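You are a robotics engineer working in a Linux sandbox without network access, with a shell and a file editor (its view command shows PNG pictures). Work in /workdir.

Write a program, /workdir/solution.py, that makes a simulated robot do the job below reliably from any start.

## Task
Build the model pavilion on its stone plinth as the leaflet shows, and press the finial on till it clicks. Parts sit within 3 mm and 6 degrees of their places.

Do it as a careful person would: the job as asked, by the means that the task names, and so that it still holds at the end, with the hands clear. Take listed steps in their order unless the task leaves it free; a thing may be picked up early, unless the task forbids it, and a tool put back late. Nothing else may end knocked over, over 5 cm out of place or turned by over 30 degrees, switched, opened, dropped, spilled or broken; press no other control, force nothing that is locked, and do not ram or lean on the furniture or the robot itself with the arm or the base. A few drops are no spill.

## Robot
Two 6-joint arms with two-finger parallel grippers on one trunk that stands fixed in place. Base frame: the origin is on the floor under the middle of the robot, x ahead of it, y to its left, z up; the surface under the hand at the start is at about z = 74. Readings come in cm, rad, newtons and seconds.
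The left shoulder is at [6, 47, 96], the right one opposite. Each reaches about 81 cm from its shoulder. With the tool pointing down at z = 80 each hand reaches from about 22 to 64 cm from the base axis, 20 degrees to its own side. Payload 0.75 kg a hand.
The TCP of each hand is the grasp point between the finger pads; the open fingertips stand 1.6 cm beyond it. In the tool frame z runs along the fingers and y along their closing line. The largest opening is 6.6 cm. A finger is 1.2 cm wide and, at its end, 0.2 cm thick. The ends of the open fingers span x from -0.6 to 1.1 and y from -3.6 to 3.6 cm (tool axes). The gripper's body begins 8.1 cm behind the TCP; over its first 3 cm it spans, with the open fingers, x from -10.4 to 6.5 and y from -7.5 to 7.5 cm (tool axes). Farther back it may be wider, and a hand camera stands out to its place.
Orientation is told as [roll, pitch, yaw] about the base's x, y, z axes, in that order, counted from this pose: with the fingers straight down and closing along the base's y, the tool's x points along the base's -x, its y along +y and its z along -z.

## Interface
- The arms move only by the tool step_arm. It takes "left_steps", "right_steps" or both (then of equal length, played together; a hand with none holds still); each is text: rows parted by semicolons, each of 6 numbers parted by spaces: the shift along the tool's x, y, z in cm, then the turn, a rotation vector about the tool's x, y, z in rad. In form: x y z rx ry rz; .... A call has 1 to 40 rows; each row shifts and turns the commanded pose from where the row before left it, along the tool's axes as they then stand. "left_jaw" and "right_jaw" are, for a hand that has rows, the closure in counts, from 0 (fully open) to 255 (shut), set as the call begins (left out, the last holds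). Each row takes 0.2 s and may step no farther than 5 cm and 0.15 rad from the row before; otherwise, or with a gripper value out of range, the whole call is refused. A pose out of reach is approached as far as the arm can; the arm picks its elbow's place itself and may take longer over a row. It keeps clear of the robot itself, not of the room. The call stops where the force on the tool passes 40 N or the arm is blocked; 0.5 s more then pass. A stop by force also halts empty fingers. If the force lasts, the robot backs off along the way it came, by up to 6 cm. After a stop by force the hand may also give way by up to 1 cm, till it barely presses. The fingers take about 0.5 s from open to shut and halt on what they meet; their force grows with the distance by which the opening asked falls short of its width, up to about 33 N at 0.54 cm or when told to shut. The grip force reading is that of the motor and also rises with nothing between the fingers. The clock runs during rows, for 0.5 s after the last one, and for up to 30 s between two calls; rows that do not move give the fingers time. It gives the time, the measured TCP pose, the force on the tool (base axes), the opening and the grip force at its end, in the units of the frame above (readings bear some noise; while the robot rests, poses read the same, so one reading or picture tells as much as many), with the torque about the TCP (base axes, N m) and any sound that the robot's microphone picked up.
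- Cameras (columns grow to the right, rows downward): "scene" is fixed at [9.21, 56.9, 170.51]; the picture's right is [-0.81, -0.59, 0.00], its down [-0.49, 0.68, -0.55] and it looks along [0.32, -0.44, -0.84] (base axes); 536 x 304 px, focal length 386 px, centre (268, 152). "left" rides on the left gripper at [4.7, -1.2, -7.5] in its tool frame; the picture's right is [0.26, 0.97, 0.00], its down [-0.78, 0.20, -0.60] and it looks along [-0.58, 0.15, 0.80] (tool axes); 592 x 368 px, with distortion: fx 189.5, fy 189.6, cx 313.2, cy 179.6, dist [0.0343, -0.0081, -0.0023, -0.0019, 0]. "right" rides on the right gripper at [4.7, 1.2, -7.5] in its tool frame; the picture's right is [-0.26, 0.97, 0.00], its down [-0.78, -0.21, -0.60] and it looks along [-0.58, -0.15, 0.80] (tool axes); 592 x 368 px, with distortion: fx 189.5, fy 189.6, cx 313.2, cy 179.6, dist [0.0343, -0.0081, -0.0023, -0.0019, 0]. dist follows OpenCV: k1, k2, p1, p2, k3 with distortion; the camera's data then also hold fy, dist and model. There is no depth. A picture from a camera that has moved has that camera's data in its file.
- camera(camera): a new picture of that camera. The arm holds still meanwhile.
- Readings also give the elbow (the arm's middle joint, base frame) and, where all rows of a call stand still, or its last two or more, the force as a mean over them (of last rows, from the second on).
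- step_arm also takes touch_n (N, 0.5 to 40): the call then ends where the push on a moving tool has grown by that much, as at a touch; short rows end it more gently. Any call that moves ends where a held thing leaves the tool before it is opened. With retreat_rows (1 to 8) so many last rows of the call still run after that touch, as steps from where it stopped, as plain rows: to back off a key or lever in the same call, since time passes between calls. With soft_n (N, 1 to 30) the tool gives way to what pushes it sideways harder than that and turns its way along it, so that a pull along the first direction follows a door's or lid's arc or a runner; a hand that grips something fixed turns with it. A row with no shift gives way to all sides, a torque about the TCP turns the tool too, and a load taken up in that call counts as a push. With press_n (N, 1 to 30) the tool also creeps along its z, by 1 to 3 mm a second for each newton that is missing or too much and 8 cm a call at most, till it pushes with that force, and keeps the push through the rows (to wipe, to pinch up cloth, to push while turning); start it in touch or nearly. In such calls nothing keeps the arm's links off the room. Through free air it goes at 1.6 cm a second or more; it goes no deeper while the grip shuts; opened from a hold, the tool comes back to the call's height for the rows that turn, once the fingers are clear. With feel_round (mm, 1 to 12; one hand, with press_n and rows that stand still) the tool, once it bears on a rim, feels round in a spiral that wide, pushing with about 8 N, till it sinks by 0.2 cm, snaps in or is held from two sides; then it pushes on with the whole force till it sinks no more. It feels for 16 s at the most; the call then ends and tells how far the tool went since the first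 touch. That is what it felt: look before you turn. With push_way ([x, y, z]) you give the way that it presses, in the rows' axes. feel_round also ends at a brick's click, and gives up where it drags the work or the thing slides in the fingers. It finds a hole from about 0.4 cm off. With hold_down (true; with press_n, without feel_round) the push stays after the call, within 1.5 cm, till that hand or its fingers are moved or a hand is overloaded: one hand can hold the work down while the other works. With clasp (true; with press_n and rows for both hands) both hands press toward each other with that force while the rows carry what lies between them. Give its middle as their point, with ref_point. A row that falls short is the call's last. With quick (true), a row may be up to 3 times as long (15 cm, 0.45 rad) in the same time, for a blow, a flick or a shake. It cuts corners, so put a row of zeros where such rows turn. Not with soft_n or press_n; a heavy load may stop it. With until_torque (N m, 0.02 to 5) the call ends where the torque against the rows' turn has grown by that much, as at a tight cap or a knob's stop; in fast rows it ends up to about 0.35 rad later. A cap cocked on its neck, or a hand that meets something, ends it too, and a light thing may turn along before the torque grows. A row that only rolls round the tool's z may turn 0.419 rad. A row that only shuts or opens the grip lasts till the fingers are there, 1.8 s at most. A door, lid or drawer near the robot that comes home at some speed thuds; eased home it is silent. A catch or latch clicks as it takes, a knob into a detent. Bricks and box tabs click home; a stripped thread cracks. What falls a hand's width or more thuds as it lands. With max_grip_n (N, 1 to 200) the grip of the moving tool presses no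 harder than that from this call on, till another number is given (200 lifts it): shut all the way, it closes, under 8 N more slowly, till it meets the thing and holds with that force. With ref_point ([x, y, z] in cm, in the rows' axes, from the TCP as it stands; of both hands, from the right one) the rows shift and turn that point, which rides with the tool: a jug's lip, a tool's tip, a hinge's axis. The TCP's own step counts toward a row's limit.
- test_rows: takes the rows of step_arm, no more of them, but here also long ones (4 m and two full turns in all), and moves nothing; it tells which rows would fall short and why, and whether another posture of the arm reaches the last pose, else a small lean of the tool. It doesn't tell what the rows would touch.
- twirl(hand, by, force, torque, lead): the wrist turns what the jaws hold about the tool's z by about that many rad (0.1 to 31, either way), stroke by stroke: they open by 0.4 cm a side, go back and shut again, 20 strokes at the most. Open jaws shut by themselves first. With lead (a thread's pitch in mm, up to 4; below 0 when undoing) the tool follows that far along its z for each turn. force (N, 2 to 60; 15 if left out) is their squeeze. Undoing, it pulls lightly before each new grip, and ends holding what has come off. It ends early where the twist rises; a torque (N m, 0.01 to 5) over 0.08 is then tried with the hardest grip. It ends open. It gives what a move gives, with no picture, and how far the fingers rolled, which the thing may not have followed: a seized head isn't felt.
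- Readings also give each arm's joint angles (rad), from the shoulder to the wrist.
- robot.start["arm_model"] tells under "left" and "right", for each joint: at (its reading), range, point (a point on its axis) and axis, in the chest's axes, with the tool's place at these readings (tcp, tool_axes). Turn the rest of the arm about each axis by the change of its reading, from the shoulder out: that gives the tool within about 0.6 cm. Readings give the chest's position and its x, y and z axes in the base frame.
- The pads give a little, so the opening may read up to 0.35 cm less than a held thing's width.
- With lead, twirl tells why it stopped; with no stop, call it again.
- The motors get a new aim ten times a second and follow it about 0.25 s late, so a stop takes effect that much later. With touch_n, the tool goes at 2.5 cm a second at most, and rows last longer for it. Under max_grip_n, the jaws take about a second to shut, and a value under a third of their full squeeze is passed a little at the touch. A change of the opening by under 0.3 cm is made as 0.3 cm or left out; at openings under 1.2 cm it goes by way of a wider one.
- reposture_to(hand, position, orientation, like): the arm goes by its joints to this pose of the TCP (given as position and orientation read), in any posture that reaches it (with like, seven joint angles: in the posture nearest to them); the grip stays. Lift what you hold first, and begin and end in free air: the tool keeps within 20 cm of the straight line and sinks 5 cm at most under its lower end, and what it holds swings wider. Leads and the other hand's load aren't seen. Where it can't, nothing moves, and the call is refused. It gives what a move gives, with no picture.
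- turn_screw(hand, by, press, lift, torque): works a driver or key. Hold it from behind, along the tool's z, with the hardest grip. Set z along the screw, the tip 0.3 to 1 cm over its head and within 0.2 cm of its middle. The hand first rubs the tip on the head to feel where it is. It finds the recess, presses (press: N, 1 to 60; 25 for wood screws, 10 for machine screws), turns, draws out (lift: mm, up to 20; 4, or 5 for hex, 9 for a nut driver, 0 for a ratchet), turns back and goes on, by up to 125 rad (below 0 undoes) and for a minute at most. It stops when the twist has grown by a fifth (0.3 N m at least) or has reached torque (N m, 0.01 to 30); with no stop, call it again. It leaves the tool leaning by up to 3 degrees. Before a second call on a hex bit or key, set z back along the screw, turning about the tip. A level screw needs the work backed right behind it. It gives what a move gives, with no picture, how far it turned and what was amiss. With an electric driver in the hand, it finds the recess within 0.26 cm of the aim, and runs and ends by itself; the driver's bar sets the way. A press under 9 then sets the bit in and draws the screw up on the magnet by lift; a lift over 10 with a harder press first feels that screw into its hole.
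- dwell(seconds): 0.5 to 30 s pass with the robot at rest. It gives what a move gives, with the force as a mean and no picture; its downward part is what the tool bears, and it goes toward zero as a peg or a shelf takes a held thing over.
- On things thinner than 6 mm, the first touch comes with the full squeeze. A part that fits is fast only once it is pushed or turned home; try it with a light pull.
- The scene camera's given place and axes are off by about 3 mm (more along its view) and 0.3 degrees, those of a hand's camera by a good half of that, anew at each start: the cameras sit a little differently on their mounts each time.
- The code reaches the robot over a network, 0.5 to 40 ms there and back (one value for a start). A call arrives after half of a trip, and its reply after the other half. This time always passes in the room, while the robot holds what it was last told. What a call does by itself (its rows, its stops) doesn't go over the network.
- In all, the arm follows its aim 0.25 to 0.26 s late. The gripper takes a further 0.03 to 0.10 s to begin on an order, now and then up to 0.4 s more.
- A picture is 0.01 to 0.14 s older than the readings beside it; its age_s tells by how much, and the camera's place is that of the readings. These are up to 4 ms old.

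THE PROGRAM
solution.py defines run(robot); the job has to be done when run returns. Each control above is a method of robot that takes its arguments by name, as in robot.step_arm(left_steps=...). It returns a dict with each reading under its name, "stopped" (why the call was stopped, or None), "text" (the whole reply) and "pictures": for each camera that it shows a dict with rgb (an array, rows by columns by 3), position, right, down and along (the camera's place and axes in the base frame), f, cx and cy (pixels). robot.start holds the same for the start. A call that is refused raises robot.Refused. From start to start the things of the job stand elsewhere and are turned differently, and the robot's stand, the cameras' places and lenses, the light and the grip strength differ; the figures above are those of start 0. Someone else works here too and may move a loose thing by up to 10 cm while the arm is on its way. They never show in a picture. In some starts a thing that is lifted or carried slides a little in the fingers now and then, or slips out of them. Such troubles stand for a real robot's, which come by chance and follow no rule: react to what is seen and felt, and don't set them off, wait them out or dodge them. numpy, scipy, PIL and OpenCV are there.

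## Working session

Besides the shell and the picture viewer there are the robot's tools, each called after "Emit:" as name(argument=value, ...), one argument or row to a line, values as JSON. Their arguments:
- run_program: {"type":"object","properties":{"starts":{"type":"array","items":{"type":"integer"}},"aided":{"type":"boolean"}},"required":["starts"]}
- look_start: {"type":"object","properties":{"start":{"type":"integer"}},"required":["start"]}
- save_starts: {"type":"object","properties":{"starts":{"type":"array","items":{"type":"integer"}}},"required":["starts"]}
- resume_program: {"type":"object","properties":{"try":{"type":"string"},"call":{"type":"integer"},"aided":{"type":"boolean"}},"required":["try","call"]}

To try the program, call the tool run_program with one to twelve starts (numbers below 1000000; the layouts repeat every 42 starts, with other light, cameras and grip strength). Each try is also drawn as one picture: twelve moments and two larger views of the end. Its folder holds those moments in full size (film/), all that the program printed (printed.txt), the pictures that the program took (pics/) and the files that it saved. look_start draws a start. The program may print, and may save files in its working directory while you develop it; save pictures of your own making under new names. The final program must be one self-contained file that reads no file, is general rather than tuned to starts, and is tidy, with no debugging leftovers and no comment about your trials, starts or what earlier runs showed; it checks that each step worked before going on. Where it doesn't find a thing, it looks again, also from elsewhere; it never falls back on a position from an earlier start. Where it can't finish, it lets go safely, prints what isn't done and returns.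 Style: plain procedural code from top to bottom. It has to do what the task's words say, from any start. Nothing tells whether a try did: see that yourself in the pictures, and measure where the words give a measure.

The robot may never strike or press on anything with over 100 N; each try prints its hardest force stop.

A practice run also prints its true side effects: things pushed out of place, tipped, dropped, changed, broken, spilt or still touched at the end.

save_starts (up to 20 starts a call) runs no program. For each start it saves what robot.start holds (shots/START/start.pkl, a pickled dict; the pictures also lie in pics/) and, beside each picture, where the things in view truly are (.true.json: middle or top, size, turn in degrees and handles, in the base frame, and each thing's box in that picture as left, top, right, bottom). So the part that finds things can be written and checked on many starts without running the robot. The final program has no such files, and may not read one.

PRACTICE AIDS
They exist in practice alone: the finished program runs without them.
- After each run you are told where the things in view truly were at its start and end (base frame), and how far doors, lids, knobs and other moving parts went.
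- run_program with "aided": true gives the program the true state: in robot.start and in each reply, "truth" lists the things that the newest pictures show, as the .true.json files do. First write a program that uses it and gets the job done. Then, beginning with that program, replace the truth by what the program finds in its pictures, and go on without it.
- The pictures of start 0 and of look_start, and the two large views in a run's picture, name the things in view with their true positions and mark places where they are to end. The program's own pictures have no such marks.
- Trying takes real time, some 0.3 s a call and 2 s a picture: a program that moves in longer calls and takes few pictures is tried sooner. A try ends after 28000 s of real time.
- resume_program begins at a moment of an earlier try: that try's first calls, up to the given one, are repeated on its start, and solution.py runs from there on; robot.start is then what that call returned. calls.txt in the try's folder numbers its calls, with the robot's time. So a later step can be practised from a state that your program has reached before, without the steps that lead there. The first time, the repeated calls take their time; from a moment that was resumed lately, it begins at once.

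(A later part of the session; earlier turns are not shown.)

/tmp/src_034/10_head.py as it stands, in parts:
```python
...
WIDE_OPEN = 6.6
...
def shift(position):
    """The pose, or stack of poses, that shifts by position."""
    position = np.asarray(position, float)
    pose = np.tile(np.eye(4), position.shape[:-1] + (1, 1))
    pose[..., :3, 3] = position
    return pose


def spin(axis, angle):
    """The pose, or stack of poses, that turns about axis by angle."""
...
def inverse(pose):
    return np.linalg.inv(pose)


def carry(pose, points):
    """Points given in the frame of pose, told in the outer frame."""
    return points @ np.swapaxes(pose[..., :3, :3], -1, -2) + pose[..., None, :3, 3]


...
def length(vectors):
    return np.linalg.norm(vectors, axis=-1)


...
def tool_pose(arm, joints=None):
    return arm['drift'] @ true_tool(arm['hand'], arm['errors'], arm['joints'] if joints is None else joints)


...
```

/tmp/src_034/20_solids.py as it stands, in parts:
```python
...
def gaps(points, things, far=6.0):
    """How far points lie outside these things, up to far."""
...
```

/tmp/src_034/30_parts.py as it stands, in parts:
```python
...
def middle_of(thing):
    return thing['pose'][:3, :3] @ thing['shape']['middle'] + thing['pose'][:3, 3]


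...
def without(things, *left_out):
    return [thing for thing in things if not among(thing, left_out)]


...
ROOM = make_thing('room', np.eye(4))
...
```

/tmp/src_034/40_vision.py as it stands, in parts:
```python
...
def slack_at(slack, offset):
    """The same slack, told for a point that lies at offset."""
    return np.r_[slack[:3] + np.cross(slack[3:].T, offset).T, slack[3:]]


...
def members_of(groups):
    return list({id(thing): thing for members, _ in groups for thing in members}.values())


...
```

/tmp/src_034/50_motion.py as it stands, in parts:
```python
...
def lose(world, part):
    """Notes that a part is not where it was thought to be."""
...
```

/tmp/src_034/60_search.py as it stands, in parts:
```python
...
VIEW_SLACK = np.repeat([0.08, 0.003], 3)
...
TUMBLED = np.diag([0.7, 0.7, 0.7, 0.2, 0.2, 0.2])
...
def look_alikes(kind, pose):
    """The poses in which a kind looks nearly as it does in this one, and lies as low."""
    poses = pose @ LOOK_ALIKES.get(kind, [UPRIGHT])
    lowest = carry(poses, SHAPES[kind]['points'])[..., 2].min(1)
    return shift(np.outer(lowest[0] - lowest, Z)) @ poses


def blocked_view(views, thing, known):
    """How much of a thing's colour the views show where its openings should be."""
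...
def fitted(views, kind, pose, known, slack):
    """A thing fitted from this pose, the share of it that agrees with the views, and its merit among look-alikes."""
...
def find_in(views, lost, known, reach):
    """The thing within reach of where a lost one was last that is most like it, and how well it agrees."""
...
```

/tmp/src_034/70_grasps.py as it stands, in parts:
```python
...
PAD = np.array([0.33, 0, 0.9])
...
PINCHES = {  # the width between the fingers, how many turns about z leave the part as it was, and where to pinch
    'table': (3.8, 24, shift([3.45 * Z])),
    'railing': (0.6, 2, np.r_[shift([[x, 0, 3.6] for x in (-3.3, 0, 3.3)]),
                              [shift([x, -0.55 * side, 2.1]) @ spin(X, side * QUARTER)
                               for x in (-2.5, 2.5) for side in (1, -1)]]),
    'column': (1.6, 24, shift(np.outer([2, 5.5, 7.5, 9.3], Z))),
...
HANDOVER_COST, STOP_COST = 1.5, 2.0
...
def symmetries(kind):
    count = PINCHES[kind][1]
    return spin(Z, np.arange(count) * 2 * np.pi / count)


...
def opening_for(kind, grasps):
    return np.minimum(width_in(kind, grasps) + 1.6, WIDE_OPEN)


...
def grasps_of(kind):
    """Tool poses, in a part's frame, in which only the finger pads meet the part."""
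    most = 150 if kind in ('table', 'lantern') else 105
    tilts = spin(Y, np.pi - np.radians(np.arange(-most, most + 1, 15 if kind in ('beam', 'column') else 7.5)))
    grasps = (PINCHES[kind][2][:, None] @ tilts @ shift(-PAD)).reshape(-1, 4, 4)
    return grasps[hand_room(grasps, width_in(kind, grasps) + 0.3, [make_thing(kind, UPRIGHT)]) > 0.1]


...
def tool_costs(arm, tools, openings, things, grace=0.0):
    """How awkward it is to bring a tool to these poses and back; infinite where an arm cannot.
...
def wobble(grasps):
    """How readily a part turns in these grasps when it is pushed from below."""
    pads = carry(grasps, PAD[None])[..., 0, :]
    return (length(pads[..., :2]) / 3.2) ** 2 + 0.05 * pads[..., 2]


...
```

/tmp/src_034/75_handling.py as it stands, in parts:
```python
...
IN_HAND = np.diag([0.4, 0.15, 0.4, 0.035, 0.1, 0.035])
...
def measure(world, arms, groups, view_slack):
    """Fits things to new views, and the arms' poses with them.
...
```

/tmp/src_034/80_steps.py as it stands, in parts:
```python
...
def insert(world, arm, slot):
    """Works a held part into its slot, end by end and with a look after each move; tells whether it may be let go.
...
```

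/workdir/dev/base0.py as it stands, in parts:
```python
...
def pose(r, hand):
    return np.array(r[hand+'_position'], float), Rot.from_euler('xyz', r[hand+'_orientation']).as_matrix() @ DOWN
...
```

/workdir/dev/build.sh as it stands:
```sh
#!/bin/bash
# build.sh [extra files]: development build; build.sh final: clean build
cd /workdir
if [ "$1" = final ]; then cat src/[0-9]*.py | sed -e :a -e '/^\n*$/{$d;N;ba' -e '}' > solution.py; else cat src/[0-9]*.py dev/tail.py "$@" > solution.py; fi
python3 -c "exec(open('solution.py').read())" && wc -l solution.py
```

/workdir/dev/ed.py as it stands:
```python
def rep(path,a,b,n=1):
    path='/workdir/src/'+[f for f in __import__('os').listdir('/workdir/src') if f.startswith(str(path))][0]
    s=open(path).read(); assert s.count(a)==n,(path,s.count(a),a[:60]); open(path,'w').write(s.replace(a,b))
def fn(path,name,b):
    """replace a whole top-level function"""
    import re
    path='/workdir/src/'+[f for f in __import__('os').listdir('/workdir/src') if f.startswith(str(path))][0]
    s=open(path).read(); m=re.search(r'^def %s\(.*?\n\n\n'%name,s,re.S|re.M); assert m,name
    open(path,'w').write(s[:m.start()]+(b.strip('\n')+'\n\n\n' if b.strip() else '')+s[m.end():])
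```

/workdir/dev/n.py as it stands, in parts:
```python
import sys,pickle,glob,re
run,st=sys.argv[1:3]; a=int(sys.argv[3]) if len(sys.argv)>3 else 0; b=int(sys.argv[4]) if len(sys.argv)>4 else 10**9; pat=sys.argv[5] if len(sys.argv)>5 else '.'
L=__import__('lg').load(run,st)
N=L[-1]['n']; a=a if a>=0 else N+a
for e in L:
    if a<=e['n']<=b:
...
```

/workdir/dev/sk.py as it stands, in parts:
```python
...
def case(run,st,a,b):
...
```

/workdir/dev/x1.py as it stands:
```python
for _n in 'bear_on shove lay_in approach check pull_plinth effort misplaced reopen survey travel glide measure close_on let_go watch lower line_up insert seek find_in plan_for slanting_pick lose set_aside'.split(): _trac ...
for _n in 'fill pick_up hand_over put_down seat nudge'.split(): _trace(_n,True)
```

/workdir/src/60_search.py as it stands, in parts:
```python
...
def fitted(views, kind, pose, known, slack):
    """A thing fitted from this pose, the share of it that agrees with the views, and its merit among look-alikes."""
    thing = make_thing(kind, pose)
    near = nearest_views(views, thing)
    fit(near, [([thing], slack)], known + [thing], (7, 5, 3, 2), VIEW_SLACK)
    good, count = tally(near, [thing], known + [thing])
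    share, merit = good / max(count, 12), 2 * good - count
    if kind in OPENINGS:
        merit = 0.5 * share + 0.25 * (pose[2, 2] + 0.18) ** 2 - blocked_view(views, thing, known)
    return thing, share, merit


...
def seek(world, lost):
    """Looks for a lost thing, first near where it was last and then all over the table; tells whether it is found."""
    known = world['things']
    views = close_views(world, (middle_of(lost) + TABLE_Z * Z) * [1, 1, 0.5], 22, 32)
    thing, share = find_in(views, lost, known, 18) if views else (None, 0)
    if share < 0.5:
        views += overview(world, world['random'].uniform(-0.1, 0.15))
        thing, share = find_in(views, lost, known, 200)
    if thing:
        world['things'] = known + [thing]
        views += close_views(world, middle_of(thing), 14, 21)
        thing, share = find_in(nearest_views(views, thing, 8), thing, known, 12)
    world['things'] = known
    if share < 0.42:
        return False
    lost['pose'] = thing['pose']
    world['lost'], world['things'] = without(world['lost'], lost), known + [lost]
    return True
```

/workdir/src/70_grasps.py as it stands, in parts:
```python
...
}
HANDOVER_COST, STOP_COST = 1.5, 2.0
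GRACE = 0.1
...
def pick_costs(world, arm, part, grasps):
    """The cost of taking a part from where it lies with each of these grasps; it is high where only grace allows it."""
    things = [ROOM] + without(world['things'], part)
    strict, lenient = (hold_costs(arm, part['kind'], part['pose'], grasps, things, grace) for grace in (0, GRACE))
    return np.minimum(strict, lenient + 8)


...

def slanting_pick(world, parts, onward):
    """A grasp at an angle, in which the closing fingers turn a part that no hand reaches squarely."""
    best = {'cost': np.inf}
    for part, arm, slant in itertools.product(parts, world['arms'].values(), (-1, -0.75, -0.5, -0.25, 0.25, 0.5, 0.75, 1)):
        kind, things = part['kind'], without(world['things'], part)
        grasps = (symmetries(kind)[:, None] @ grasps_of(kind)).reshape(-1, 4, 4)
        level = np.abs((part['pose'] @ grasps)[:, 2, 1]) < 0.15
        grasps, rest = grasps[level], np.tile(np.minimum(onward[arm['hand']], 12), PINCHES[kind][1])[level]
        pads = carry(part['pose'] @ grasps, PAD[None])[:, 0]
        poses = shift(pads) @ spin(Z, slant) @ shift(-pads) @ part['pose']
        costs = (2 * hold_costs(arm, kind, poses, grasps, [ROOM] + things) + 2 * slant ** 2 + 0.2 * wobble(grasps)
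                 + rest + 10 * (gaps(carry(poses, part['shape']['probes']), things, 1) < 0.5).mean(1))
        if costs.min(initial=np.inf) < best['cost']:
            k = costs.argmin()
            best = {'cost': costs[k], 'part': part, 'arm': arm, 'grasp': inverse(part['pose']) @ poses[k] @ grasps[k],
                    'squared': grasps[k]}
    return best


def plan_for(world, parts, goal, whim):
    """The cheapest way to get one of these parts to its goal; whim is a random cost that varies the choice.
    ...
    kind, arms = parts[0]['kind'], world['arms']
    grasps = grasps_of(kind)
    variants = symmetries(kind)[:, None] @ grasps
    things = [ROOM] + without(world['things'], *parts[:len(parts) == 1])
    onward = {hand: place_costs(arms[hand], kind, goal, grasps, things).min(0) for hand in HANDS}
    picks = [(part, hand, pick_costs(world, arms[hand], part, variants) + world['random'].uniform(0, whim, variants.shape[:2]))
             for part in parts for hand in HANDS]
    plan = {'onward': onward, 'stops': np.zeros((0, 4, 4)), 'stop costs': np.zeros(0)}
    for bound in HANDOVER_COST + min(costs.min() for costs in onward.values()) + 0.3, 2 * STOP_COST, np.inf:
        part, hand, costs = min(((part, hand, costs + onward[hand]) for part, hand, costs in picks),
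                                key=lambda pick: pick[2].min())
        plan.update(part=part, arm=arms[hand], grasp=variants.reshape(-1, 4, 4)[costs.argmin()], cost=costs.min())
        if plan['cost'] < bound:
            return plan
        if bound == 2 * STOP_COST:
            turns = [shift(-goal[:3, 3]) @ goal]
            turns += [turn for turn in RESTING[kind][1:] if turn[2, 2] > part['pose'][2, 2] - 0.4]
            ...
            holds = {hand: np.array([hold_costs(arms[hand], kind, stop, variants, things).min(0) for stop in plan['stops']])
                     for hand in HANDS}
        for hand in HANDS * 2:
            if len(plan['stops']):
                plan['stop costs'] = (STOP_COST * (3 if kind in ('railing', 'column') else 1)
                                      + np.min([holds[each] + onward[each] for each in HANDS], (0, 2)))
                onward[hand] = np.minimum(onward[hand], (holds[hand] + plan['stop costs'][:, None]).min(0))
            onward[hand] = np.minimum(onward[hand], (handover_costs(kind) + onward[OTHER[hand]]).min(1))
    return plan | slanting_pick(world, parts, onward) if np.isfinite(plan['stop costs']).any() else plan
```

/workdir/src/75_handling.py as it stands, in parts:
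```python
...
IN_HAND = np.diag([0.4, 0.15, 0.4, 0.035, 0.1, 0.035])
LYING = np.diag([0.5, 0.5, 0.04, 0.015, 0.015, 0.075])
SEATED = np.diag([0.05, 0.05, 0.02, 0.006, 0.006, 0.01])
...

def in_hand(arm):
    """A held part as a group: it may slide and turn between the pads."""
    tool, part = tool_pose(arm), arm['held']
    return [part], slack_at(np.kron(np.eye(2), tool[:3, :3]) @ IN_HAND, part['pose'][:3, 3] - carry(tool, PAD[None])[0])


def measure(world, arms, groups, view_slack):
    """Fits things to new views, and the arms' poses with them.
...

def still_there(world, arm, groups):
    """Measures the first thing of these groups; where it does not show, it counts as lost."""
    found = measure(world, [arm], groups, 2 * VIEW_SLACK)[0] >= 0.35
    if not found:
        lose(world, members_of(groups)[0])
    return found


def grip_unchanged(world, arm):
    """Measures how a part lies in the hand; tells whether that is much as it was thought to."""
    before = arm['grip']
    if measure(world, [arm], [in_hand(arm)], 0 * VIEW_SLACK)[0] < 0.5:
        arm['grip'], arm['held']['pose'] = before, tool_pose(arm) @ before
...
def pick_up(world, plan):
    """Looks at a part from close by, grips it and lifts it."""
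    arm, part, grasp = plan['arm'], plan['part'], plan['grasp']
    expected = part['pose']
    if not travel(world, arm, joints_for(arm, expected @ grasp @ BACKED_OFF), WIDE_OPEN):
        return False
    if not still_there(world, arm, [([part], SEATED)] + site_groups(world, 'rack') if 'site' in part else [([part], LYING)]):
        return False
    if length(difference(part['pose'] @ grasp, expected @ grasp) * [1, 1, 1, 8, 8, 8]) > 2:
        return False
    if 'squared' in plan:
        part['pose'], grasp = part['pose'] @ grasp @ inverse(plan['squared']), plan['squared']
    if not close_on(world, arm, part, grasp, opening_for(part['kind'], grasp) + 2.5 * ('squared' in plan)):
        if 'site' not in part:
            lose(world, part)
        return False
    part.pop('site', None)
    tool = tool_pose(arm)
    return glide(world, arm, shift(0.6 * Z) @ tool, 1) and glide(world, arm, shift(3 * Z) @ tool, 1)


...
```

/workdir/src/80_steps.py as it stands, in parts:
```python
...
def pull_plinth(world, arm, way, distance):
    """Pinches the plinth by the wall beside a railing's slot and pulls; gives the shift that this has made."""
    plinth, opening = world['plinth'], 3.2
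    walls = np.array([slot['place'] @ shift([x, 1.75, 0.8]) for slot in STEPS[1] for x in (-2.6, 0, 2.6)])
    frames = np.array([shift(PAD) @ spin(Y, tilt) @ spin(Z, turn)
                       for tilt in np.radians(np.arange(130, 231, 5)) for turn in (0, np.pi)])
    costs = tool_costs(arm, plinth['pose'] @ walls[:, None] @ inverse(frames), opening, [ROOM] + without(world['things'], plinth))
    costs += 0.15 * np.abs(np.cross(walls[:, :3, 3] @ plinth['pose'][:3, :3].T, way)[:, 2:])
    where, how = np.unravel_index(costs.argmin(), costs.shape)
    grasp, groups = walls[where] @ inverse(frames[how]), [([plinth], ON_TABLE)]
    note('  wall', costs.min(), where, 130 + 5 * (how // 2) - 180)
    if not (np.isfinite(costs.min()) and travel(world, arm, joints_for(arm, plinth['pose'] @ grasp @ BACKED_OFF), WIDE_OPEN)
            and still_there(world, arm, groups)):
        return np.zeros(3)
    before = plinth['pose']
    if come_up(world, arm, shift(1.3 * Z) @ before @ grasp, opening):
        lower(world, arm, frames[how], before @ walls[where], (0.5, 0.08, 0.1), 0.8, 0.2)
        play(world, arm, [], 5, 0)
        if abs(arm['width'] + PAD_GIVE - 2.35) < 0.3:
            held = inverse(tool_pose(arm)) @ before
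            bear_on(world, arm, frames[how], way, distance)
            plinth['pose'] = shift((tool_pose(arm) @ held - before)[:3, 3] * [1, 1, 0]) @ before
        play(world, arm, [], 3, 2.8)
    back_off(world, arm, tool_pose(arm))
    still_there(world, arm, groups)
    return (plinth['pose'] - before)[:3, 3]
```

View /workdir/pics/a.png

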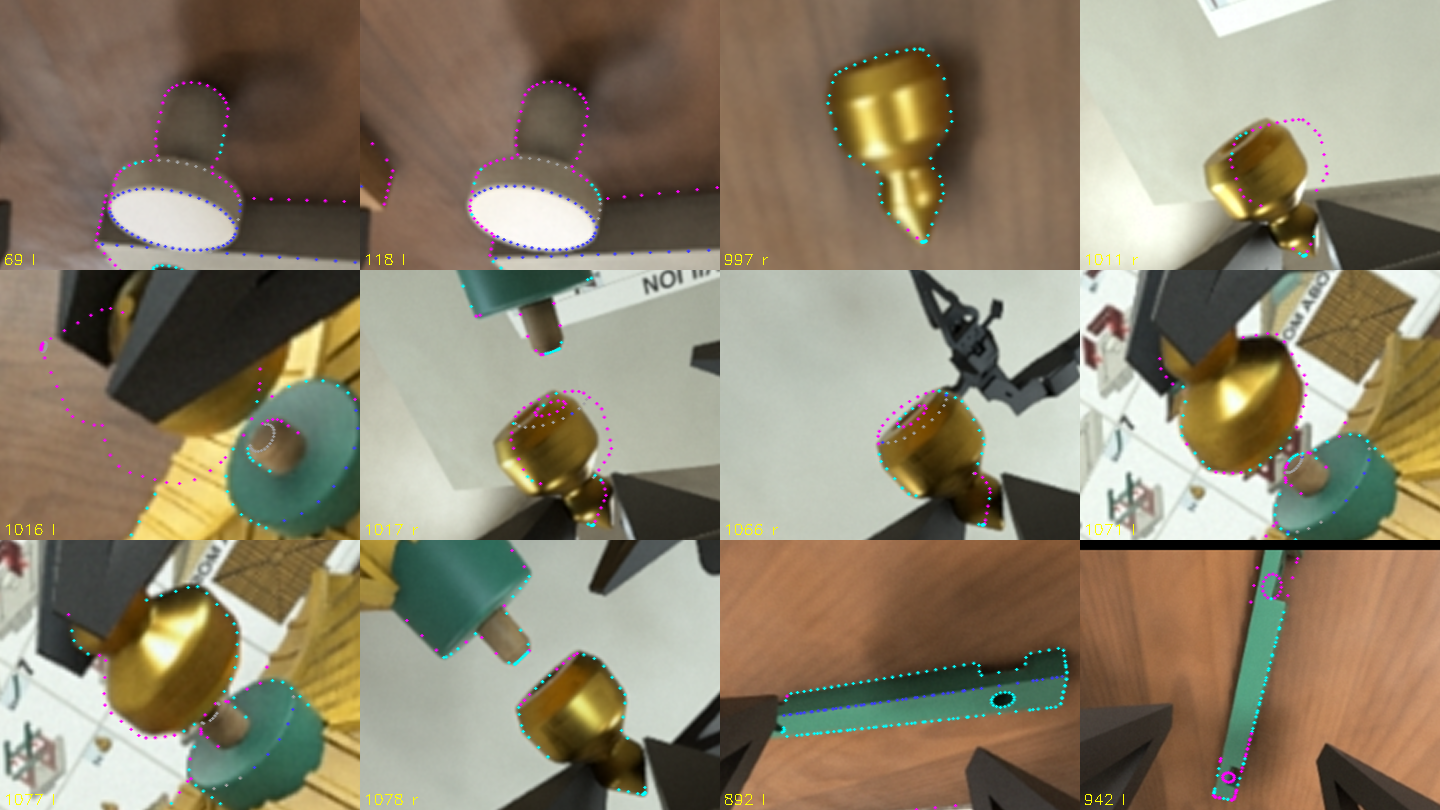

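```bash
cd /workdir/dev; cat > /tmp/t.py <<'EOF'
exec(open('/workdir/dev/sk.py').read().split("if __name__")[0])
for a,b in((905,926),(926,938),(955,975),(987,1009),(1009,1021)):
    w,V,lost=case(34,24,a,b); K=[t for t in w['things'] if not(t['kind']=='beam' and length(t['pose'][:2,3]-[63,18])<3)]
    th,share=find_in(V,lost,K,12); print(a,len(V),th['pose'][:3,3],th['pose'][:3,2],round(share,2))
    for al in look_alikes(th['kind'],th['pose']):
        x,s,m=fitted(V,th['kind'],al,K,TUMBLED); print('    ',al[2,2].round(2),middle_of(x),x['pose'][:3,2],round(s,2),round(m,2),round(blocked_view(V,x,K),2))
EOF
python3 /tmp/t.py
```

```text
905 6 [63.577 18.327 74.757] [-0.984  0.179  0.002] 0.75
     0.0 [62.89  18.461 74.756] [-0.984  0.176  0.001] 0.74 0.38 0.0
     -1.0 [62.797 18.44  74.867] [ 0.092 -0.016 -0.996] 0.67 0.5 0.0
     -0.0 [62.924 18.48  74.752] [ 0.984 -0.177  0.001] 0.58 -0.46 0.75
     1.0 [62.942 18.476 74.791] [ 0.112 -0.024  0.993] 0.49 -0.11 0.71
926 3 [62.956 18.379 75.456] [ 0.015 -0.003 -1.   ] 0.77
     -1.0 [62.962 18.388 74.761] [ 0.062 -0.014 -0.998] 0.76 0.55 0.0
     0.02 [62.955 18.456 74.763] [ 0.983 -0.182  0.005] 0.71 -0.62 0.98
     1.0 [62.861 18.32  74.836] [ 0.108 -0.014  0.994] 0.53 -0.39 1.0
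     -0.02 [62.908 18.385 74.795] [-0.984  0.176 -0.003] 0.86 0.44 0.0
955 6 [62.544 18.503 75.534] [ 0.081 -0.013 -0.997] 0.63
     -1.0 [62.633 18.496 74.851] [ 0.058 -0.008 -0.998] 0.56 0.45 0.0
     0.08 [62.549 18.509 74.813] [ 0.986 -0.165  0.005] 0.72 -0.6 0.97
     1.0 [62.616 18.492 74.839] [-0.058  0.01   0.998] 0.54 -0.13 0.75
     -0.08 [62.563 18.509 74.811] [-0.986  0.165 -0.001] 0.78 0.39 0.0
987 6 [63.088 18.393 75.35 ] [-0.128  0.018 -0.992] 0.72
     -0.99 [63.    18.407 74.658] [-0.129  0.018 -0.991] 0.72 0.44 0.08
     -0.13 [62.802 18.392 74.768] [ 0.987 -0.16  -0.003] 0.69 -0.47 0.81
     0.99 [62.958 18.393 74.663] [ 0.143 -0.02   0.99 ] 0.54 -0.21 0.82
     0.13 [62.849 18.383 74.738] [-0.988  0.155  0.004] 0.73 0.39 0.0
1009 3 [63.538 18.264 74.815] [-0.987  0.159 -0.005] 0.86
     -0.0 [62.853 18.37  74.807] [-0.987  0.159 -0.005] 0.86 0.44 0.0
     1.0 [62.843 18.404 74.856] [ 0.11  -0.018  0.994] 0.58 -0.32 0.96
     0.0 [62.851 18.397 74.839] [ 0.987 -0.16   0.012] 0.72 -0.61 0.98
     -1.0 [62.859 18.316 74.816] [-0.11   0.02  -0.994] 0.55 0.44 0.0
```

```bash
cd /workdir/dev; cat > /tmp/e.py <<'EOF'
from ed import *
rep(60,"""        merit = 0.5 * share + 0.25 * (pose[2, 2] + 0.18) ** 2 - blocked_view(views, thing, known)
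""","""        likely = 0.09 * pose[2, 2] + (0.1 if slack is TUMBLED else 0.25) * pose[2, 2] ** 2
        merit = 0.5 * share + likely - blocked_view(views, thing, known)
""")
rep(60,"""    lost['pose'] = thing['pose']
""","""    lost.update(pose=thing['pose'], confirmed=length(middle_of(thing) - middle_of(lost)) < 0.7)
""")
fn(75,'still_there','''
def still_there(world, arm, groups):
    """Measures the first thing of these groups; where it does not show it is lost, unless a search has just confirmed it."""
    thing = members_of(groups)[0]
    expected, confirmed = thing['pose'], thing.pop('confirmed', False)
    if measure(world, [arm], groups, 2 * VIEW_SLACK)[0] >= 0.35:
        return True
    thing['pose'], arm['drift'] = expected, np.eye(4)
    if not confirmed:
        lose(world, thing)
    return confirmed
''')
rep(75,"LYING = np","BY_KNOB = np.diag([0.4, 0.15, 0.4, 0.13, 0.13, 0.13])\nLYING = np")
fn(75,'in_hand','''
def in_hand(arm):
    """A held part as a group: it may slide and turn between the pads."""
    tool, part = tool_pose(arm), arm['held']
    slack = np.kron(np.eye(2), tool[:3, :3]) @ (BY_KNOB if part['kind'] == 'finial' else IN_HAND)
    return [part], slack_at(slack, part['pose'][:3, 3] - carry(tool, PAD[None])[0])
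''')
fn(70,'slanting_pick','''
def slanting_pick(world, parts, onward):
    """A grasp at an angle, in which the closing fingers turn a part that no hand reaches squarely."""
    best = {'cost': np.inf}
    for part, arm, slant in itertools.product(parts, world['arms'].values(), (-1, -0.75, -0.5, -0.25, 0.25, 0.5, 0.75, 1)):
        kind = part['kind']
        grasps = (symmetries(kind)[:, None] @ grasps_of(kind)).reshape(-1, 4, 4)
        level = np.abs((part['pose'] @ grasps)[:, 2, 1]) < 0.15
        grasps, rest = grasps[level], np.tile(np.minimum(onward[arm['hand']], 12), PINCHES[kind][1])[level]
        pads = carry(part['pose'] @ grasps, PAD[None])[:, 0]
        poses = shift(pads) @ spin(Z, slant) @ shift(-pads) @ part['pose']
        jostling = gaps(carry(poses, part['shape']['probes']), without(world['things'], part), 1) < 0.5
        costs = (2 * tool_costs(arm, poses @ grasps, WIDE_OPEN, [ROOM] + world['things']) + 2 * slant ** 2
                 + 0.2 * wobble(grasps) + rest + 10 * jostling.mean(1))
        if costs.min(initial=np.inf) < best['cost']:
            k = costs.argmin()
            best = {'cost': costs[k], 'part': part, 'arm': arm, 'grasp': inverse(part['pose']) @ poses[k] @ grasps[k],
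                    'squared': grasps[k]}
    return best
''')
rep(75,"opening_for(part['kind'], grasp) + 2.5 * ('squared' in plan)","WIDE_OPEN if 'squared' in plan else opening_for(part['kind'], grasp)")
EOF
python3 -c "import sys; sys.path.insert(0,'.'); exec(open('/tmp/e.py').read())"; python3 n.py 34 27 715 745 'measure|grip|hand_over|close_on|False' | cut -c1-140; python3 n.py 34 22 695 758 '  height|nudge' | uniq| cut -c1-140;  python3 n.py 34 29 945 1026 '  height|nudge' | uniq | cut -c1-140; cat feas.py
```

```text
718 close_on[710] left beam@[65.7 18.8 75.4] 5.70 -> True 0.0s
724 measure[723] -> [0.64 1. ] 0.1s
724  grip [-6.85 -0.39 11.04 -1.40 75.38 4.79]
724 hand_over[720] left -> False 1.2s
728 measure[727] -> [0.87 1. ] 0.1s
728  grip [ 2.75 -0.63 2.56 -3.16 52.73 14.98]
732 measure[730] -> [0.81 1. 1. ] 0.1s
736 close_on[732] right beam@[37. 2.5 94.2] 2.99 -> True 0.0s
739 hand_over[724] left -> True 1.5s
744 measure[743] -> [0.43 1. ] 0.2s
744  grip [0. 0. 0. 0. 0. 0.]
711  height 1.43 [ 4.47 -3.08 11.02 51.94 -30.06 -7.05]
721  height 1.43 [ 4.66 -2.93 11.19 49.41 -29.40 -11.21]
728  nudge [7.60 0. 0.8 ] [-1. 0. 0.] 1.07
734 nudge[711] beam@[ 47.6 -11.8 87.2] beam@ -> True 4.7s
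734  height 0.66 [ 2.12 -1.25 6.47 -53.93 -81.10 30.09]
744  height 0.64 [ 1.91 -1.49 6.27 -60.40 -91.67 30.2 ]
752  nudge [0. 0.8 0.8] [ 0. -1. 0.] 1.25
758 nudge[734] beam@[ 47.4 -11.7 86.6] beam@ -> True 4.0s
758  height 0.01 [ -0.22 0.57 0.03 -8.37 -10.44 0.49]
758 nudge[758] beam@[44.5 30.7 75.4] beam@ -> False 0.0s
966  height 0.73 [ 1.34 -1.29 7.26 6.12 1.14 23.06]
976  height 0.71 [ 1.28 -1.23 6.77 -12.45 -7.66 22.00]
981  nudge [ 0. -0.8 0.8] [0. 1. 0.] 1.09
987 nudge[966] beam@[48.7 -7.3 87. ] beam@ -> True 4.9s
987  height 0.73 [ -0.32 0.83 3.87 3.55 -63.61 -1.10]
995  height 0.8 [ -0.03 0.05 4.61 13.79 -60.60 4.49 ]
1001  nudge [-2.75 0.8 0.8 ] [ 0. -1. 0.] 1.03
1007 nudge[987] beam@[48.7 -7.6 87. ] beam@ -> True 4.7s
1007  height 0.77 [ -0.69 -2.38 4.33 16.62 -61.15 -38.29]
1015  height 0.8 [ -0.08 -2.26 4.36 5.65 -65.92 -44.44 ]
1020  nudge [-2.75 -0.8 0.8 ] [0. 1. 0.] 1.36
1026 nudge[1007] beam@[48.7 -7.4 86.6] beam@ -> True 4.6s
1026  height 0.07 [ 0.04 -0.19 0.50 4.33 -3.67 -5.27]
1026 nudge[1026] large roof@[ 49.8 -25.5 74. ] large roof@ -> False 0.0s
exec(open('/workdir/dev/lab.py').read())
for st in map(int,sys.argv[1:]):
    w=layout(st); w['plinth']['place']=UPRIGHT; upgrade(w); o=[]; t=time.time()
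    for slot in open_slots(w,STEPS):
        kind=slot['kind']; goal=goal_of(w,slot)
        p=plan_for(w,[x for x in w['things'] if x['kind']==kind and x.get('site')!='plinth'],goal,0)
        o.append('%s%s%.1f'%('s'*('squared' in p),p['arm']['hand'][0],p['cost'])); p['part'].update(pose=goal,place=slot['place'],site='plinth')
    print('%2d'%st,' '.join('%5s'%x for x in o),'%.0fs'%(time.time()-t),flush=True)
```

```bash
cd /workdir/dev; (python3 feas.py $(seq 0 19) > /tmp/f1.txt 2>&1 &); python3 feas.py $(seq 20 39) > /tmp/f2.txt 2>&1; sleep 15; cat /tmp/f1.txt /tmp/f2.txt | grep -E 's[lr]|inf|[lr][0-9][0-9]|Error' | sed 's/  */ /g'
```

```text
 1 l0.2 l0.6 l0.2 l2.2 l0.4 l2.3 l0.3 l0.8 l1.1 r3.7 l0.7 sl4.4 r0.2 r0.2 r0.2 r1.2 8s
 2 r0.3 l0.2 l5.7 l2.1 l0.5 l0.3 l2.6 l0.8 l3.3 l3.2 l0.7 sl4.0 r0.5 r0.3 r0.2 r0.5 5s
 7 r0.2 r0.7 l2.0 l2.4 l1.0 r1.7 l0.3 l2.2 l2.6 sl5.8 l2.3 l2.2 r0.2 r0.4 r0.2 r0.4 5s
 9 l0.5 linf r0.8 l0.3 r1.9 l0.8 l0.5 l0.3 l5.9 l1.4 l2.5 l0.9 r0.9 r2.1 r0.6 r0.5 5s
10 r1.7 l4.7 l2.2 l2.1 l3.2 l2.5 l0.7 l2.2 r3.0 sl5.4 l2.5 l1.9 r0.2 r0.2 r0.2 r0.4 5s
13 l0.8 l2.3 l4.5 l1.9 l3.9 l1.0 l0.6 l0.3 l3.3 l1.1 l2.6 l13.6 r1.3 l0.2 r0.6 r0.4 5s
18 l0.2 l2.2 l0.6 l1.4 l1.7 l0.3 l0.4 l0.4 l2.7 sl5.0 l1.8 l1.4 sr12.6 l0.2 r2.2 l0.8 6s
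20 l1.1 l0.5 l0.4 l2.2 l0.8 l0.4 l2.4 l1.1 l2.5 l1.6 l1.3 sl4.4 r0.3 r0.2 r0.2 r0.4 8s
21 l2.6 l4.5 r0.5 l2.2 r1.2 r2.3 l1.0 l2.6 l2.4 l2.1 l10.5 l2.1 r0.2 r0.2 r0.3 r0.4 5s
23 r0.2 l1.6 l2.2 l2.1 l0.4 l2.3 l0.4 l2.3 l2.3 l2.0 l1.4 sl3.3 r0.2 r0.4 r0.3 r0.4 5s
24 l0.2 l0.8 l2.6 l1.7 l0.3 l2.3 l0.3 l1.6 l1.2 l2.5 l1.3 sl3.5 r0.2 sl4.0 r0.2 r0.5 5s
25 l0.2 l0.2 l1.0 l2.1 l0.4 l0.3 l1.2 l0.4 l1.7 sr6.7 l0.5 sl4.0 r0.2 r0.2 r0.2 r0.5 5s
26 r0.7 l0.8 l6.3 l2.2 l2.1 l0.4 l2.5 l1.5 l1.1 sl7.2 l8.3 sl3.5 r1.5 r0.4 r0.5 r1.3 6s
27 l0.2 l0.8 r1.1 l2.1 l0.3 l1.2 l0.4 l1.5 l0.6 l0.7 l1.2 sl4.1 r0.2 r0.2 r0.2 r0.4 5s
29 l0.3 l2.0 l0.3 l2.1 l0.4 l2.6 l0.3 l0.7 l2.1 l12.1 l0.7 l2.4 r0.2 r0.9 r0.5 r0.4 5s
31 l0.9 l3.0 l1.2 l3.3 l4.9 l2.6 l0.4 l0.4 l2.0 l1.4 l3.1 sl5.1 r0.6 r0.5 r0.4 r0.4 5s
37 l0.2 l0.2 l0.2 l2.0 l0.4 l0.3 l0.5 l0.5 l0.7 l0.4 l0.3 l1.0 r0.2 sl1.4 r0.6 r0.4 5s
```

```bash
cd /workdir/dev; cat > /tmp/e.py <<'EOF'
from ed import *
rep(70,"HANDOVER_COST, STOP_COST = 1.5, 2.0","HANDOVER_COST, STOP_COST, GRACE_COST = 1.5, 2.0, 8.0")
rep(70,"lenient + 8)","lenient + GRACE_COST)")
rep(70,"2 * STOP_COST, np.inf:","2 * STOP_COST, GRACE_COST:")
rep(70,"""    return plan | slanting_pick(world, parts, onward) if np.isfinite(plan['stop costs']).any() else plan
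""","""    slanting = slanting_pick(world, parts, onward)
    return plan | slanting if slanting['cost'] < plan['cost'] and np.isfinite(plan['stop costs']).any() else plan
""")
EOF
python3 -c "import sys; sys.path.insert(0,'.'); exec(open('/tmp/e.py').read())"; python3 feas.py 13 21 26 29 | sed 's/  */ /g'; python3 dry.py 13 | cut -c1-400;  ./build.sh dev/x1.py
```

```text
13 l0.8 l2.3 l4.5 l1.9 l3.9 l1.0 l0.6 l0.3 l3.3 l1.1 l2.6 sl2.1 r1.3 l0.2 r0.6 r0.4 9s
21 l2.6 l4.5 r0.5 l2.2 r1.2 r2.3 l1.0 l2.6 l2.4 l2.1 l10.5 l2.1 r0.2 r0.2 r0.3 r0.4 6s
26 r0.7 l0.8 l6.3 l2.2 l2.1 l0.4 l2.5 l1.5 l1.1 sl7.2 l8.3 sl3.5 r1.5 r0.4 r0.5 r1.3 6s
29 l0.3 l2.0 l0.3 l2.1 l0.4 l2.6 l0.3 l0.7 l2.1 sl2.5 l0.7 l2.4 r0.2 r0.9 r0.5 r0.4 5s
13 (0.3 3 35)vu(0.7 8 35)vu(0.7 8 35)vu ta73:pavi. ra110:phavssi.Npavssi. ra218:pavsi.n ra285:pavssi. co332:pavi. co374:pavi. co419:pavi. co462:pavi.k co529: be529:pavi. be570:pavi. be610:phavvsi.n be692:pavvsi.n la758:pavi. la796:pavi. sm836:pavi. fi874:pavi. 919 [-2.752  0.399] 58s
2253 solution.py
```

Emit:
run_program(
  starts=[31,32,33,34,35,36,38,39,9,10,15,18],
  aided=true,
)

```text
start 31: the program ran to its end; ended at 1667 s after 1167 calls; force stops 0; side effects: none; picture: runs/035_start31/film.png
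truly, at the start (base frame, cm): 
truly, at the end (base frame, cm): stone plinth middle [52.4, 0.1, 75.2], turned 122.0 degrees; pavilion column middle [59.1, -2.2, 80.7], turned -15.0 degrees; pavilion column middle [49.7, -8.0, 80.7], turned -14.0 degrees; pavilion column middle [43.9, 1.3, 80.7], turned 107.0 degrees; pavilion railing middle [48.6, 4.2, 77.7], turned 32.0 degrees; pavilion railing middle [54.4, -5.1, 77.7], turned 32.0 degrees; pavilion railing middle [46.8, -3.4, 77.7], turned 122.0 degrees; model table middle [51.5, -0.4, 77.5], turned -151.0 degrees; pavilion beam middle [54.4, -5.1, 85.9], turned -148.0 degrees; large pavilion roof middle [51.5, -0.5, 88.5], turned 122.0 degrees; small pavilion roof middle [51.6, -0.4, 96.1], turned -58.0 degrees; roof finial middle [51.6, -0.4, 99.7], turned -178.0 degrees; parts holder middle [35.4, 30.1, 74.9], turned -91.0 degrees
The pavilion is built.
calls 1167 pictures 226 cpu 164 real 2087

start 32: the program ran to its end; ended at 1610 s after 1095 calls; force stops 0; side effects: none; picture: runs/035_start32/film.png
truly, at the start (base frame, cm): 
truly, at the end (base frame, cm): stone plinth middle [37.8, -7.8, 75.2], turned 82.0 degrees; pavilion column middle [30.5, -12.4, 80.7], turned 155.0 degrees; pavilion column middle [41.4, -13.9, 80.7], turned -143.0 degrees; pavilion column middle [32.1, -1.5, 80.7], turned 82.0 degrees; pavilion column middle [43.0, -3.0, 80.7], turned -146.0 degrees; pavilion railing middle [35.9, -13.1, 77.7], turned -8.0 degrees; pavilion railing middle [31.3, -6.9, 77.7], turned -98.0 degrees; pavilion railing middle [37.4, -2.3, 77.7], turned -8.0 degrees; model table middle [36.7, -7.7, 77.5], turned -51.0 degrees; large pavilion roof middle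 [36.8, -7.8, 88.5], turned -98.0 degrees; pavilion lantern middle [36.9, -7.7, 92.1], turned 172.0 degrees; small pavilion roof middle [36.9, -7.7, 96.1], turned 173.0 degrees; roof finial middle [36.9, -7.7, 99.7], turned 168.0 degrees
The pavilion is built.
calls 1095 pictures 238 cpu 162 real 2006

start 33: the program ran to its end; ended at 1625 s after 1058 calls; force stops 0; side effects: none; picture: runs/035_start33/film.png
truly, at the start (base frame, cm): 
truly, at the end (base frame, cm): stone plinth middle [39.9, -4.9, 75.2], turned -64.0 degrees; pavilion column middle [33.6, -1.8, 80.7], turned 41.0 degrees; pavilion column middle [48.2, -7.0, 80.7], turned -170.0 degrees; pavilion column middle [38.3, -11.7, 80.7], turned 147.0 degrees; pavilion column middle [43.5, 3.0, 80.7], turned -155.0 degrees; pavilion railing middle [43.2, -9.4, 77.7], turned 26.0 degrees; pavilion railing middle [38.5, 0.5, 77.7], turned -154.0 degrees; pavilion railing middle [45.9, -2.0, 77.7], turned -65.0 degrees; model table middle [40.9, -4.4, 77.5], turned -18.0 degrees; pavilion beam middle [35.9, -6.8, 85.9], turned -64.0 degrees; pavilion beam middle [45.8, -2.0, 85.9], turned 116.0 degrees; large pavilion roof middle [41.0, -4.5, 88.4], turned 116.0 degrees; pavilion lantern middle [41.0, -4.4, 92.1], turned 116.0 degrees; small pavilion roof middle [41.0, -4.4, 96.1], turned -154.0 degrees; roof finial middle [41.0, -4.4, 99.7], turned -70.0 degrees
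The pavilion is built.
calls 1058 pictures 225 cpu 164 real 1958

start 34: the program ran to its end; ended at 1545 s after 1058 calls; force stops 0; side effects: none; picture: runs/035_start34/film.png
truly, at the start (base frame, cm): 
truly, at the end (base frame, cm): stone plinth middle [46.8, -7.0, 75.2], turned 90.0 degrees; pavilion column middle [51.3, -12.5, 80.7], turned -151.0 degrees; pavilion column middle [40.3, -12.5, 80.7], turned -13.0 degrees; pavilion railing middle [45.7, -12.5, 77.7], turned 0.0 degrees; pavilion railing middle [40.3, -7.0, 77.7], turned -90.0 degrees; large pavilion roof middle [45.8, -7.1, 88.5], turned -90.0 degrees; small pavilion roof middle [45.9, -7.0, 96.1], turned -90.0 degrees; roof finial middle [45.9, -7.0, 99.7], turned 180.0 degrees
The pavilion is built.
calls 1058 pictures 222 cpu 151 real 1962

start 35: the program ran to its end; ended at 1714 s after 1170 calls; force stops 0; side effects: none; picture: runs/035_start35/film.png
truly, at the start (base frame, cm): 
truly, at the end (base frame, cm): stone plinth middle [48.6, -6.8, 75.2], turned -79.0 degrees; pavilion column middle [43.2, -2.2, 80.7], turned 41.0 degrees; pavilion column middle [45.3, -13.0, 80.7], turned -152.0 degrees; pavilion column middle [56.1, -10.9, 80.7], turned -170.0 degrees; pavilion railing middle [55.1, -5.6, 77.7], turned 101.0 degrees; pavilion railing middle [50.6, -11.9, 77.7], turned 11.0 degrees; model table middle [49.7, -6.6, 77.5], turned 38.0 degrees; pavilion beam middle [48.6, -1.1, 85.9], turned -169.0 degrees; pavilion beam middle [50.7, -11.9, 85.9], turned -169.0 degrees; large pavilion roof middle [49.7, -6.5, 88.5], turned 101.0 degrees; pavilion lantern middle [49.8, -6.4, 92.2], turned 11.0 degrees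; small pavilion roof middle [49.8, -6.4, 96.1], turned 11.0 degrees; roof finial middle [49.8, -6.4, 99.7], turned 173.0 degrees
The pavilion is built.
calls 1170 pictures 243 cpu 192 real 2130

start 36: the program ran to its end; ended at 1596 s after 1050 calls; force stops 0; side effects: none; picture: runs/035_start36/film.png
truly, at the start (base frame, cm): 
truly, at the end (base frame, cm): stone plinth middle [32.5, -18.5, 75.2], turned -3.0 degrees; pavilion column middle [26.8, -22.6, 80.7], turned -16.0 degrees; pavilion column middle [27.4, -11.6, 80.7], turned -3.0 degrees; pavilion column middle [38.4, -12.1, 80.7], turned -2.0 degrees; pavilion railing middle [27.1, -17.1, 77.7], turned -93.0 degrees; pavilion railing middle [32.8, -11.8, 77.7], turned -3.0 degrees; model table middle [32.6, -17.4, 77.5], turned -128.0 degrees; large pavilion roof middle [32.6, -17.4, 88.5], turned 87.0 degrees; pavilion lantern middle [32.7, -17.3, 92.1], turned 177.0 degrees; small pavilion roof middle [32.7, -17.3, 96.1], turned 87.0 degrees; roof finial middle [32.7, -17.3, 99.7], turned 159.0 degrees
The pavilion is built.
calls 1050 pictures 229 cpu 169 real 1915

start 38: the program ran to its end; ended at 1739 s after 1214 calls; force stops 0; side effects: none; picture: runs/035_start38/film.png
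truly, at the start (base frame, cm): 
truly, at the end (base frame, cm): stone plinth middle [49.0, -1.6, 75.2], turned 92.0 degrees; pavilion column middle [53.3, 4.1, 80.7], turned 15.0 degrees; pavilion column middle [42.3, 3.7, 80.7], turned -1.0 degrees; pavilion column middle [53.7, -7.0, 80.7], turned -118.0 degrees; pavilion column middle [42.6, -7.3, 80.7], turned -2.0 degrees; pavilion railing middle [48.1, -7.1, 77.7], turned 2.0 degrees; pavilion railing middle [42.4, -1.8, 77.7], turned 92.0 degrees; pavilion railing middle [47.7, 3.8, 77.7], turned -178.0 degrees; model table middle [48.0, -1.6, 77.5], turned -101.0 degrees; large pavilion roof middle [48.1, -1.7, 88.5], turned -178.0 degrees; pavilion lantern middle [48.1, -1.6, 92.2], turned -178.0 degrees; small pavilion roof middle [48.1, -1.6, 96.1], turned 2.0 degrees; roof finial middle [48.1, -1.6, 99.7], turned -97.0 degrees; parts holder middle [29.7, 28.0, 74.9], turned -89.0 degrees
The pavilion is built.
calls 1214 pictures 255 cpu 181 real 2194

start 39: the program ran to its end; ended at 1612 s after 1145 calls; force stops 0; side effects: none; picture: runs/035_start39/film.png
truly, at the start (base frame, cm): 
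truly, at the end (base frame, cm): stone plinth middle [41.9, -5.3, 75.2], turned -88.0 degrees; pavilion column middle [48.7, -10.6, 80.7], turned -13.0 degrees; pavilion column middle [37.3, 0.0, 80.7], turned -134.0 degrees; pavilion column middle [37.7, -11.0, 80.7], turned 167.0 degrees; pavilion column middle [48.4, 0.4, 80.7], turned 150.0 degrees; pavilion railing middle [43.1, -10.8, 77.7], turned 2.0 degrees; pavilion railing middle [48.5, -5.0, 77.7], turned 92.0 degrees; pavilion railing middle [42.8, 0.2, 77.7], turned -178.0 degrees; model table middle [43.0, -5.3, 77.5], turned -82.0 degrees; large pavilion roof middle [43.1, -5.3, 88.4], turned 2.0 degrees; pavilion lantern middle [43.2, -5.3, 92.1], turned 92.0 degrees; small pavilion roof middle [43.2, -5.2, 96.1], turned 2.0 degrees; roof finial middle [43.2, -5.2, 99.7], turned 173.0 degrees
Not done. Not seen in place: lantern
calls 1145 pictures 238 cpu 173 real 2090

start 9: the program ran to its end; ended at 1582 s after 1082 calls; force stops 0; side effects: none; picture: runs/035_start9/film.png
truly, at the start (base frame, cm): 
truly, at the end (base frame, cm): stone plinth middle [48.5, 1.2, 75.2], turned -90.0 degrees; pavilion column middle [44.1, 6.7, 80.7], turned -122.0 degrees; pavilion column middle [44.1, -4.3, 80.7], turned -136.0 degrees; pavilion column middle [55.1, -4.3, 80.7], turned -91.0 degrees; pavilion railing middle [55.1, 1.2, 77.7], turned 90.0 degrees; pavilion railing middle [49.5, 6.7, 77.7], turned 0.0 degrees; pavilion railing middle [49.5, -4.3, 77.7], turned 0.0 degrees; model table middle [49.6, 1.2, 77.5], turned -134.0 degrees; pavilion beam middle [55.2, 1.2, 85.9], turned -90.0 degrees; pavilion beam middle [49.6, -4.3, 85.9], turned 180.0 degrees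; pavilion beam middle [49.6, 6.7, 85.8], turned 0.0 degrees; large pavilion roof middle [49.8, 1.3, 88.5], turned 90.0 degrees; pavilion lantern middle [49.8, 1.3, 92.1], turned -180.0 degrees; small pavilion roof middle [49.8, 1.4, 96.1], turned -180.0 degrees; roof finial middle [49.8, 1.4, 99.7], turned -166.0 degrees
The pavilion is built.
calls 1082 pictures 221 cpu 157 real 1951

start 10: the program ran to its end; ended at 2107 s after 1413 calls; force stops 0; side effects: none; picture: runs/035_start10/film.png
truly, at the start (base frame, cm): 
truly, at the end (base frame, cm): stone plinth middle [51.7, -9.8, 75.2], turned -88.0 degrees; pavilion column middle [58.5, -15.1, 80.7], turned -132.0 degrees; pavilion column middle [47.5, -15.4, 80.7], turned 16.0 degrees; pavilion column middle [47.2, -4.4, 80.7], turned -164.0 degrees; pavilion railing middle [52.9, -15.2, 77.7], turned -178.0 degrees; pavilion railing middle [58.3, -9.5, 77.7], turned -88.0 degrees; model table middle [52.8, -9.7, 77.5], turned 19.0 degrees; pavilion beam middle [52.7, -4.2, 85.8], turned -178.0 degrees; pavilion beam middle [53.0, -15.3, 85.9], turned 1.0 degrees; large pavilion roof middle [53.0, -9.9, 88.5], turned -89.0 degrees; pavilion lantern middle [53.0, -9.9, 92.1], turned -89.0 degrees; small pavilion roof middle [53.0, -10.0, 96.1], turned 1.0 degrees; roof finial middle [53.0, -10.0, 99.7], turned -98.0 degrees
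The pavilion is built.
calls 1413 pictures 299 cpu 284 real 2824

start 15: the program ran to its end; ended at 1481 s after 1019 calls; force stops 0; side effects: none; picture: runs/035_start15/film.png
truly, at the start (base frame, cm): 
truly, at the end (base frame, cm): stone plinth middle [33.8, -12.4, 75.2], turned 13.0 degrees; pavilion column middle [27.0, -7.2, 80.7], turned -63.0 degrees; pavilion column middle [29.5, -17.9, 80.7], turned 13.0 degrees; pavilion column middle [37.7, -4.7, 80.7], turned 166.0 degrees; pavilion railing middle [28.3, -12.6, 77.7], turned 103.0 degrees; pavilion railing middle [32.3, -6.0, 77.7], turned 13.0 degrees; pavilion railing middle [39.0, -10.1, 77.7], turned 103.0 degrees; model table middle [33.5, -11.3, 77.5], turned -108.0 degrees; pavilion beam middle [32.4, -5.9, 85.9], turned -167.0 degrees; large pavilion roof middle [33.7, -11.3, 88.5], turned -167.0 degrees; pavilion lantern middle [33.8, -11.3, 92.1], turned -167.0 degrees; small pavilion roof middle [33.8, -11.2, 96.1], turned -77.0 degrees; roof finial middle [33.8, -11.2, 99.7], turned 158.0 degrees
The pavilion is built.
calls 1019 pictures 208 cpu 144 real 1801

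start 18: the program ran to its end; ended at 1631 s after 1077 calls; force stops 0; side effects: none; picture: runs/035_start18/film.png
truly, at the start (base frame, cm): stone plinth middle [55.9, 7.9, 75.2], turned 93.0 degrees; pavilion column middle [40.3, 43.9, 80.2], turned -90.0 degrees; pavilion column middle [40.3, 38.3, 80.2], turned -90.0 degrees; pavilion column middle [34.7, 43.8, 80.2], turned -90.0 degrees; pavilion column middle [34.7, 38.2, 80.2], turned -90.0 degrees; pavilion railing middle [37.6, 33.1, 77.1], turned 0.0 degrees; pavilion railing middle [37.6, 28.6, 77.1], turned 0.0 degrees; pavilion railing middle [37.7, 24.1, 77.1], turned 0.0 degrees; model table middle [49.7, 31.3, 75.9], turned 179.0 degrees; pavilion beam middle [51.0, 46.9, 74.7], turned 93.0 degrees; pavilion beam middle [67.0, 39.4, 74.7], turned 92.0 degrees; pavilion beam middle [56.9, 33.7, 74.7], turned -81.0 degrees; pavilion beam middle [63.0, 34.7, 74.7], turned -94.0 degrees; large pavilion roof middle [54.9, -15.2, 76.6], turned 170.0 degrees; pavilion lantern middle [38.2, 1.3, 75.9], turned 97.0 degrees; small pavilion roof middle [40.2, -36.5, 76.7], turned 122.0 degrees
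truly, at the end (base frame, cm): stone plinth middle [51.8, 8.0, 75.2], turned 94.0 degrees; pavilion column middle [56.5, 2.9, 80.7], turned -11.0 degrees; pavilion column middle [45.6, 2.1, 80.7], turned 19.0 degrees; pavilion railing middle [45.2, 7.6, 77.7], turned -85.0 degrees; pavilion railing middle [51.0, 2.4, 77.7], turned 4.0 degrees; model table middle [50.6, 8.0, 77.5], turned -108.0 degrees; pavilion beam middle [56.2, 8.3, 85.9], turned 94.0 degrees; large pavilion roof middle [50.8, 8.0, 88.5], turned -86.0 degrees; pavilion lantern middle [50.8, 8.0, 92.1], turned 4.0 degrees; small pavilion roof middle [50.7, 7.9, 96.1], turned -86.0 degrees; roof finial middle [50.7, 7.9, 99.7], turned -102.0 degrees; parts holder middle [37.5, 34.1, 74.9], turned -89.0 degrees
The pavilion is built.
calls 1077 pictures 222 cpu 154 real 1991
```

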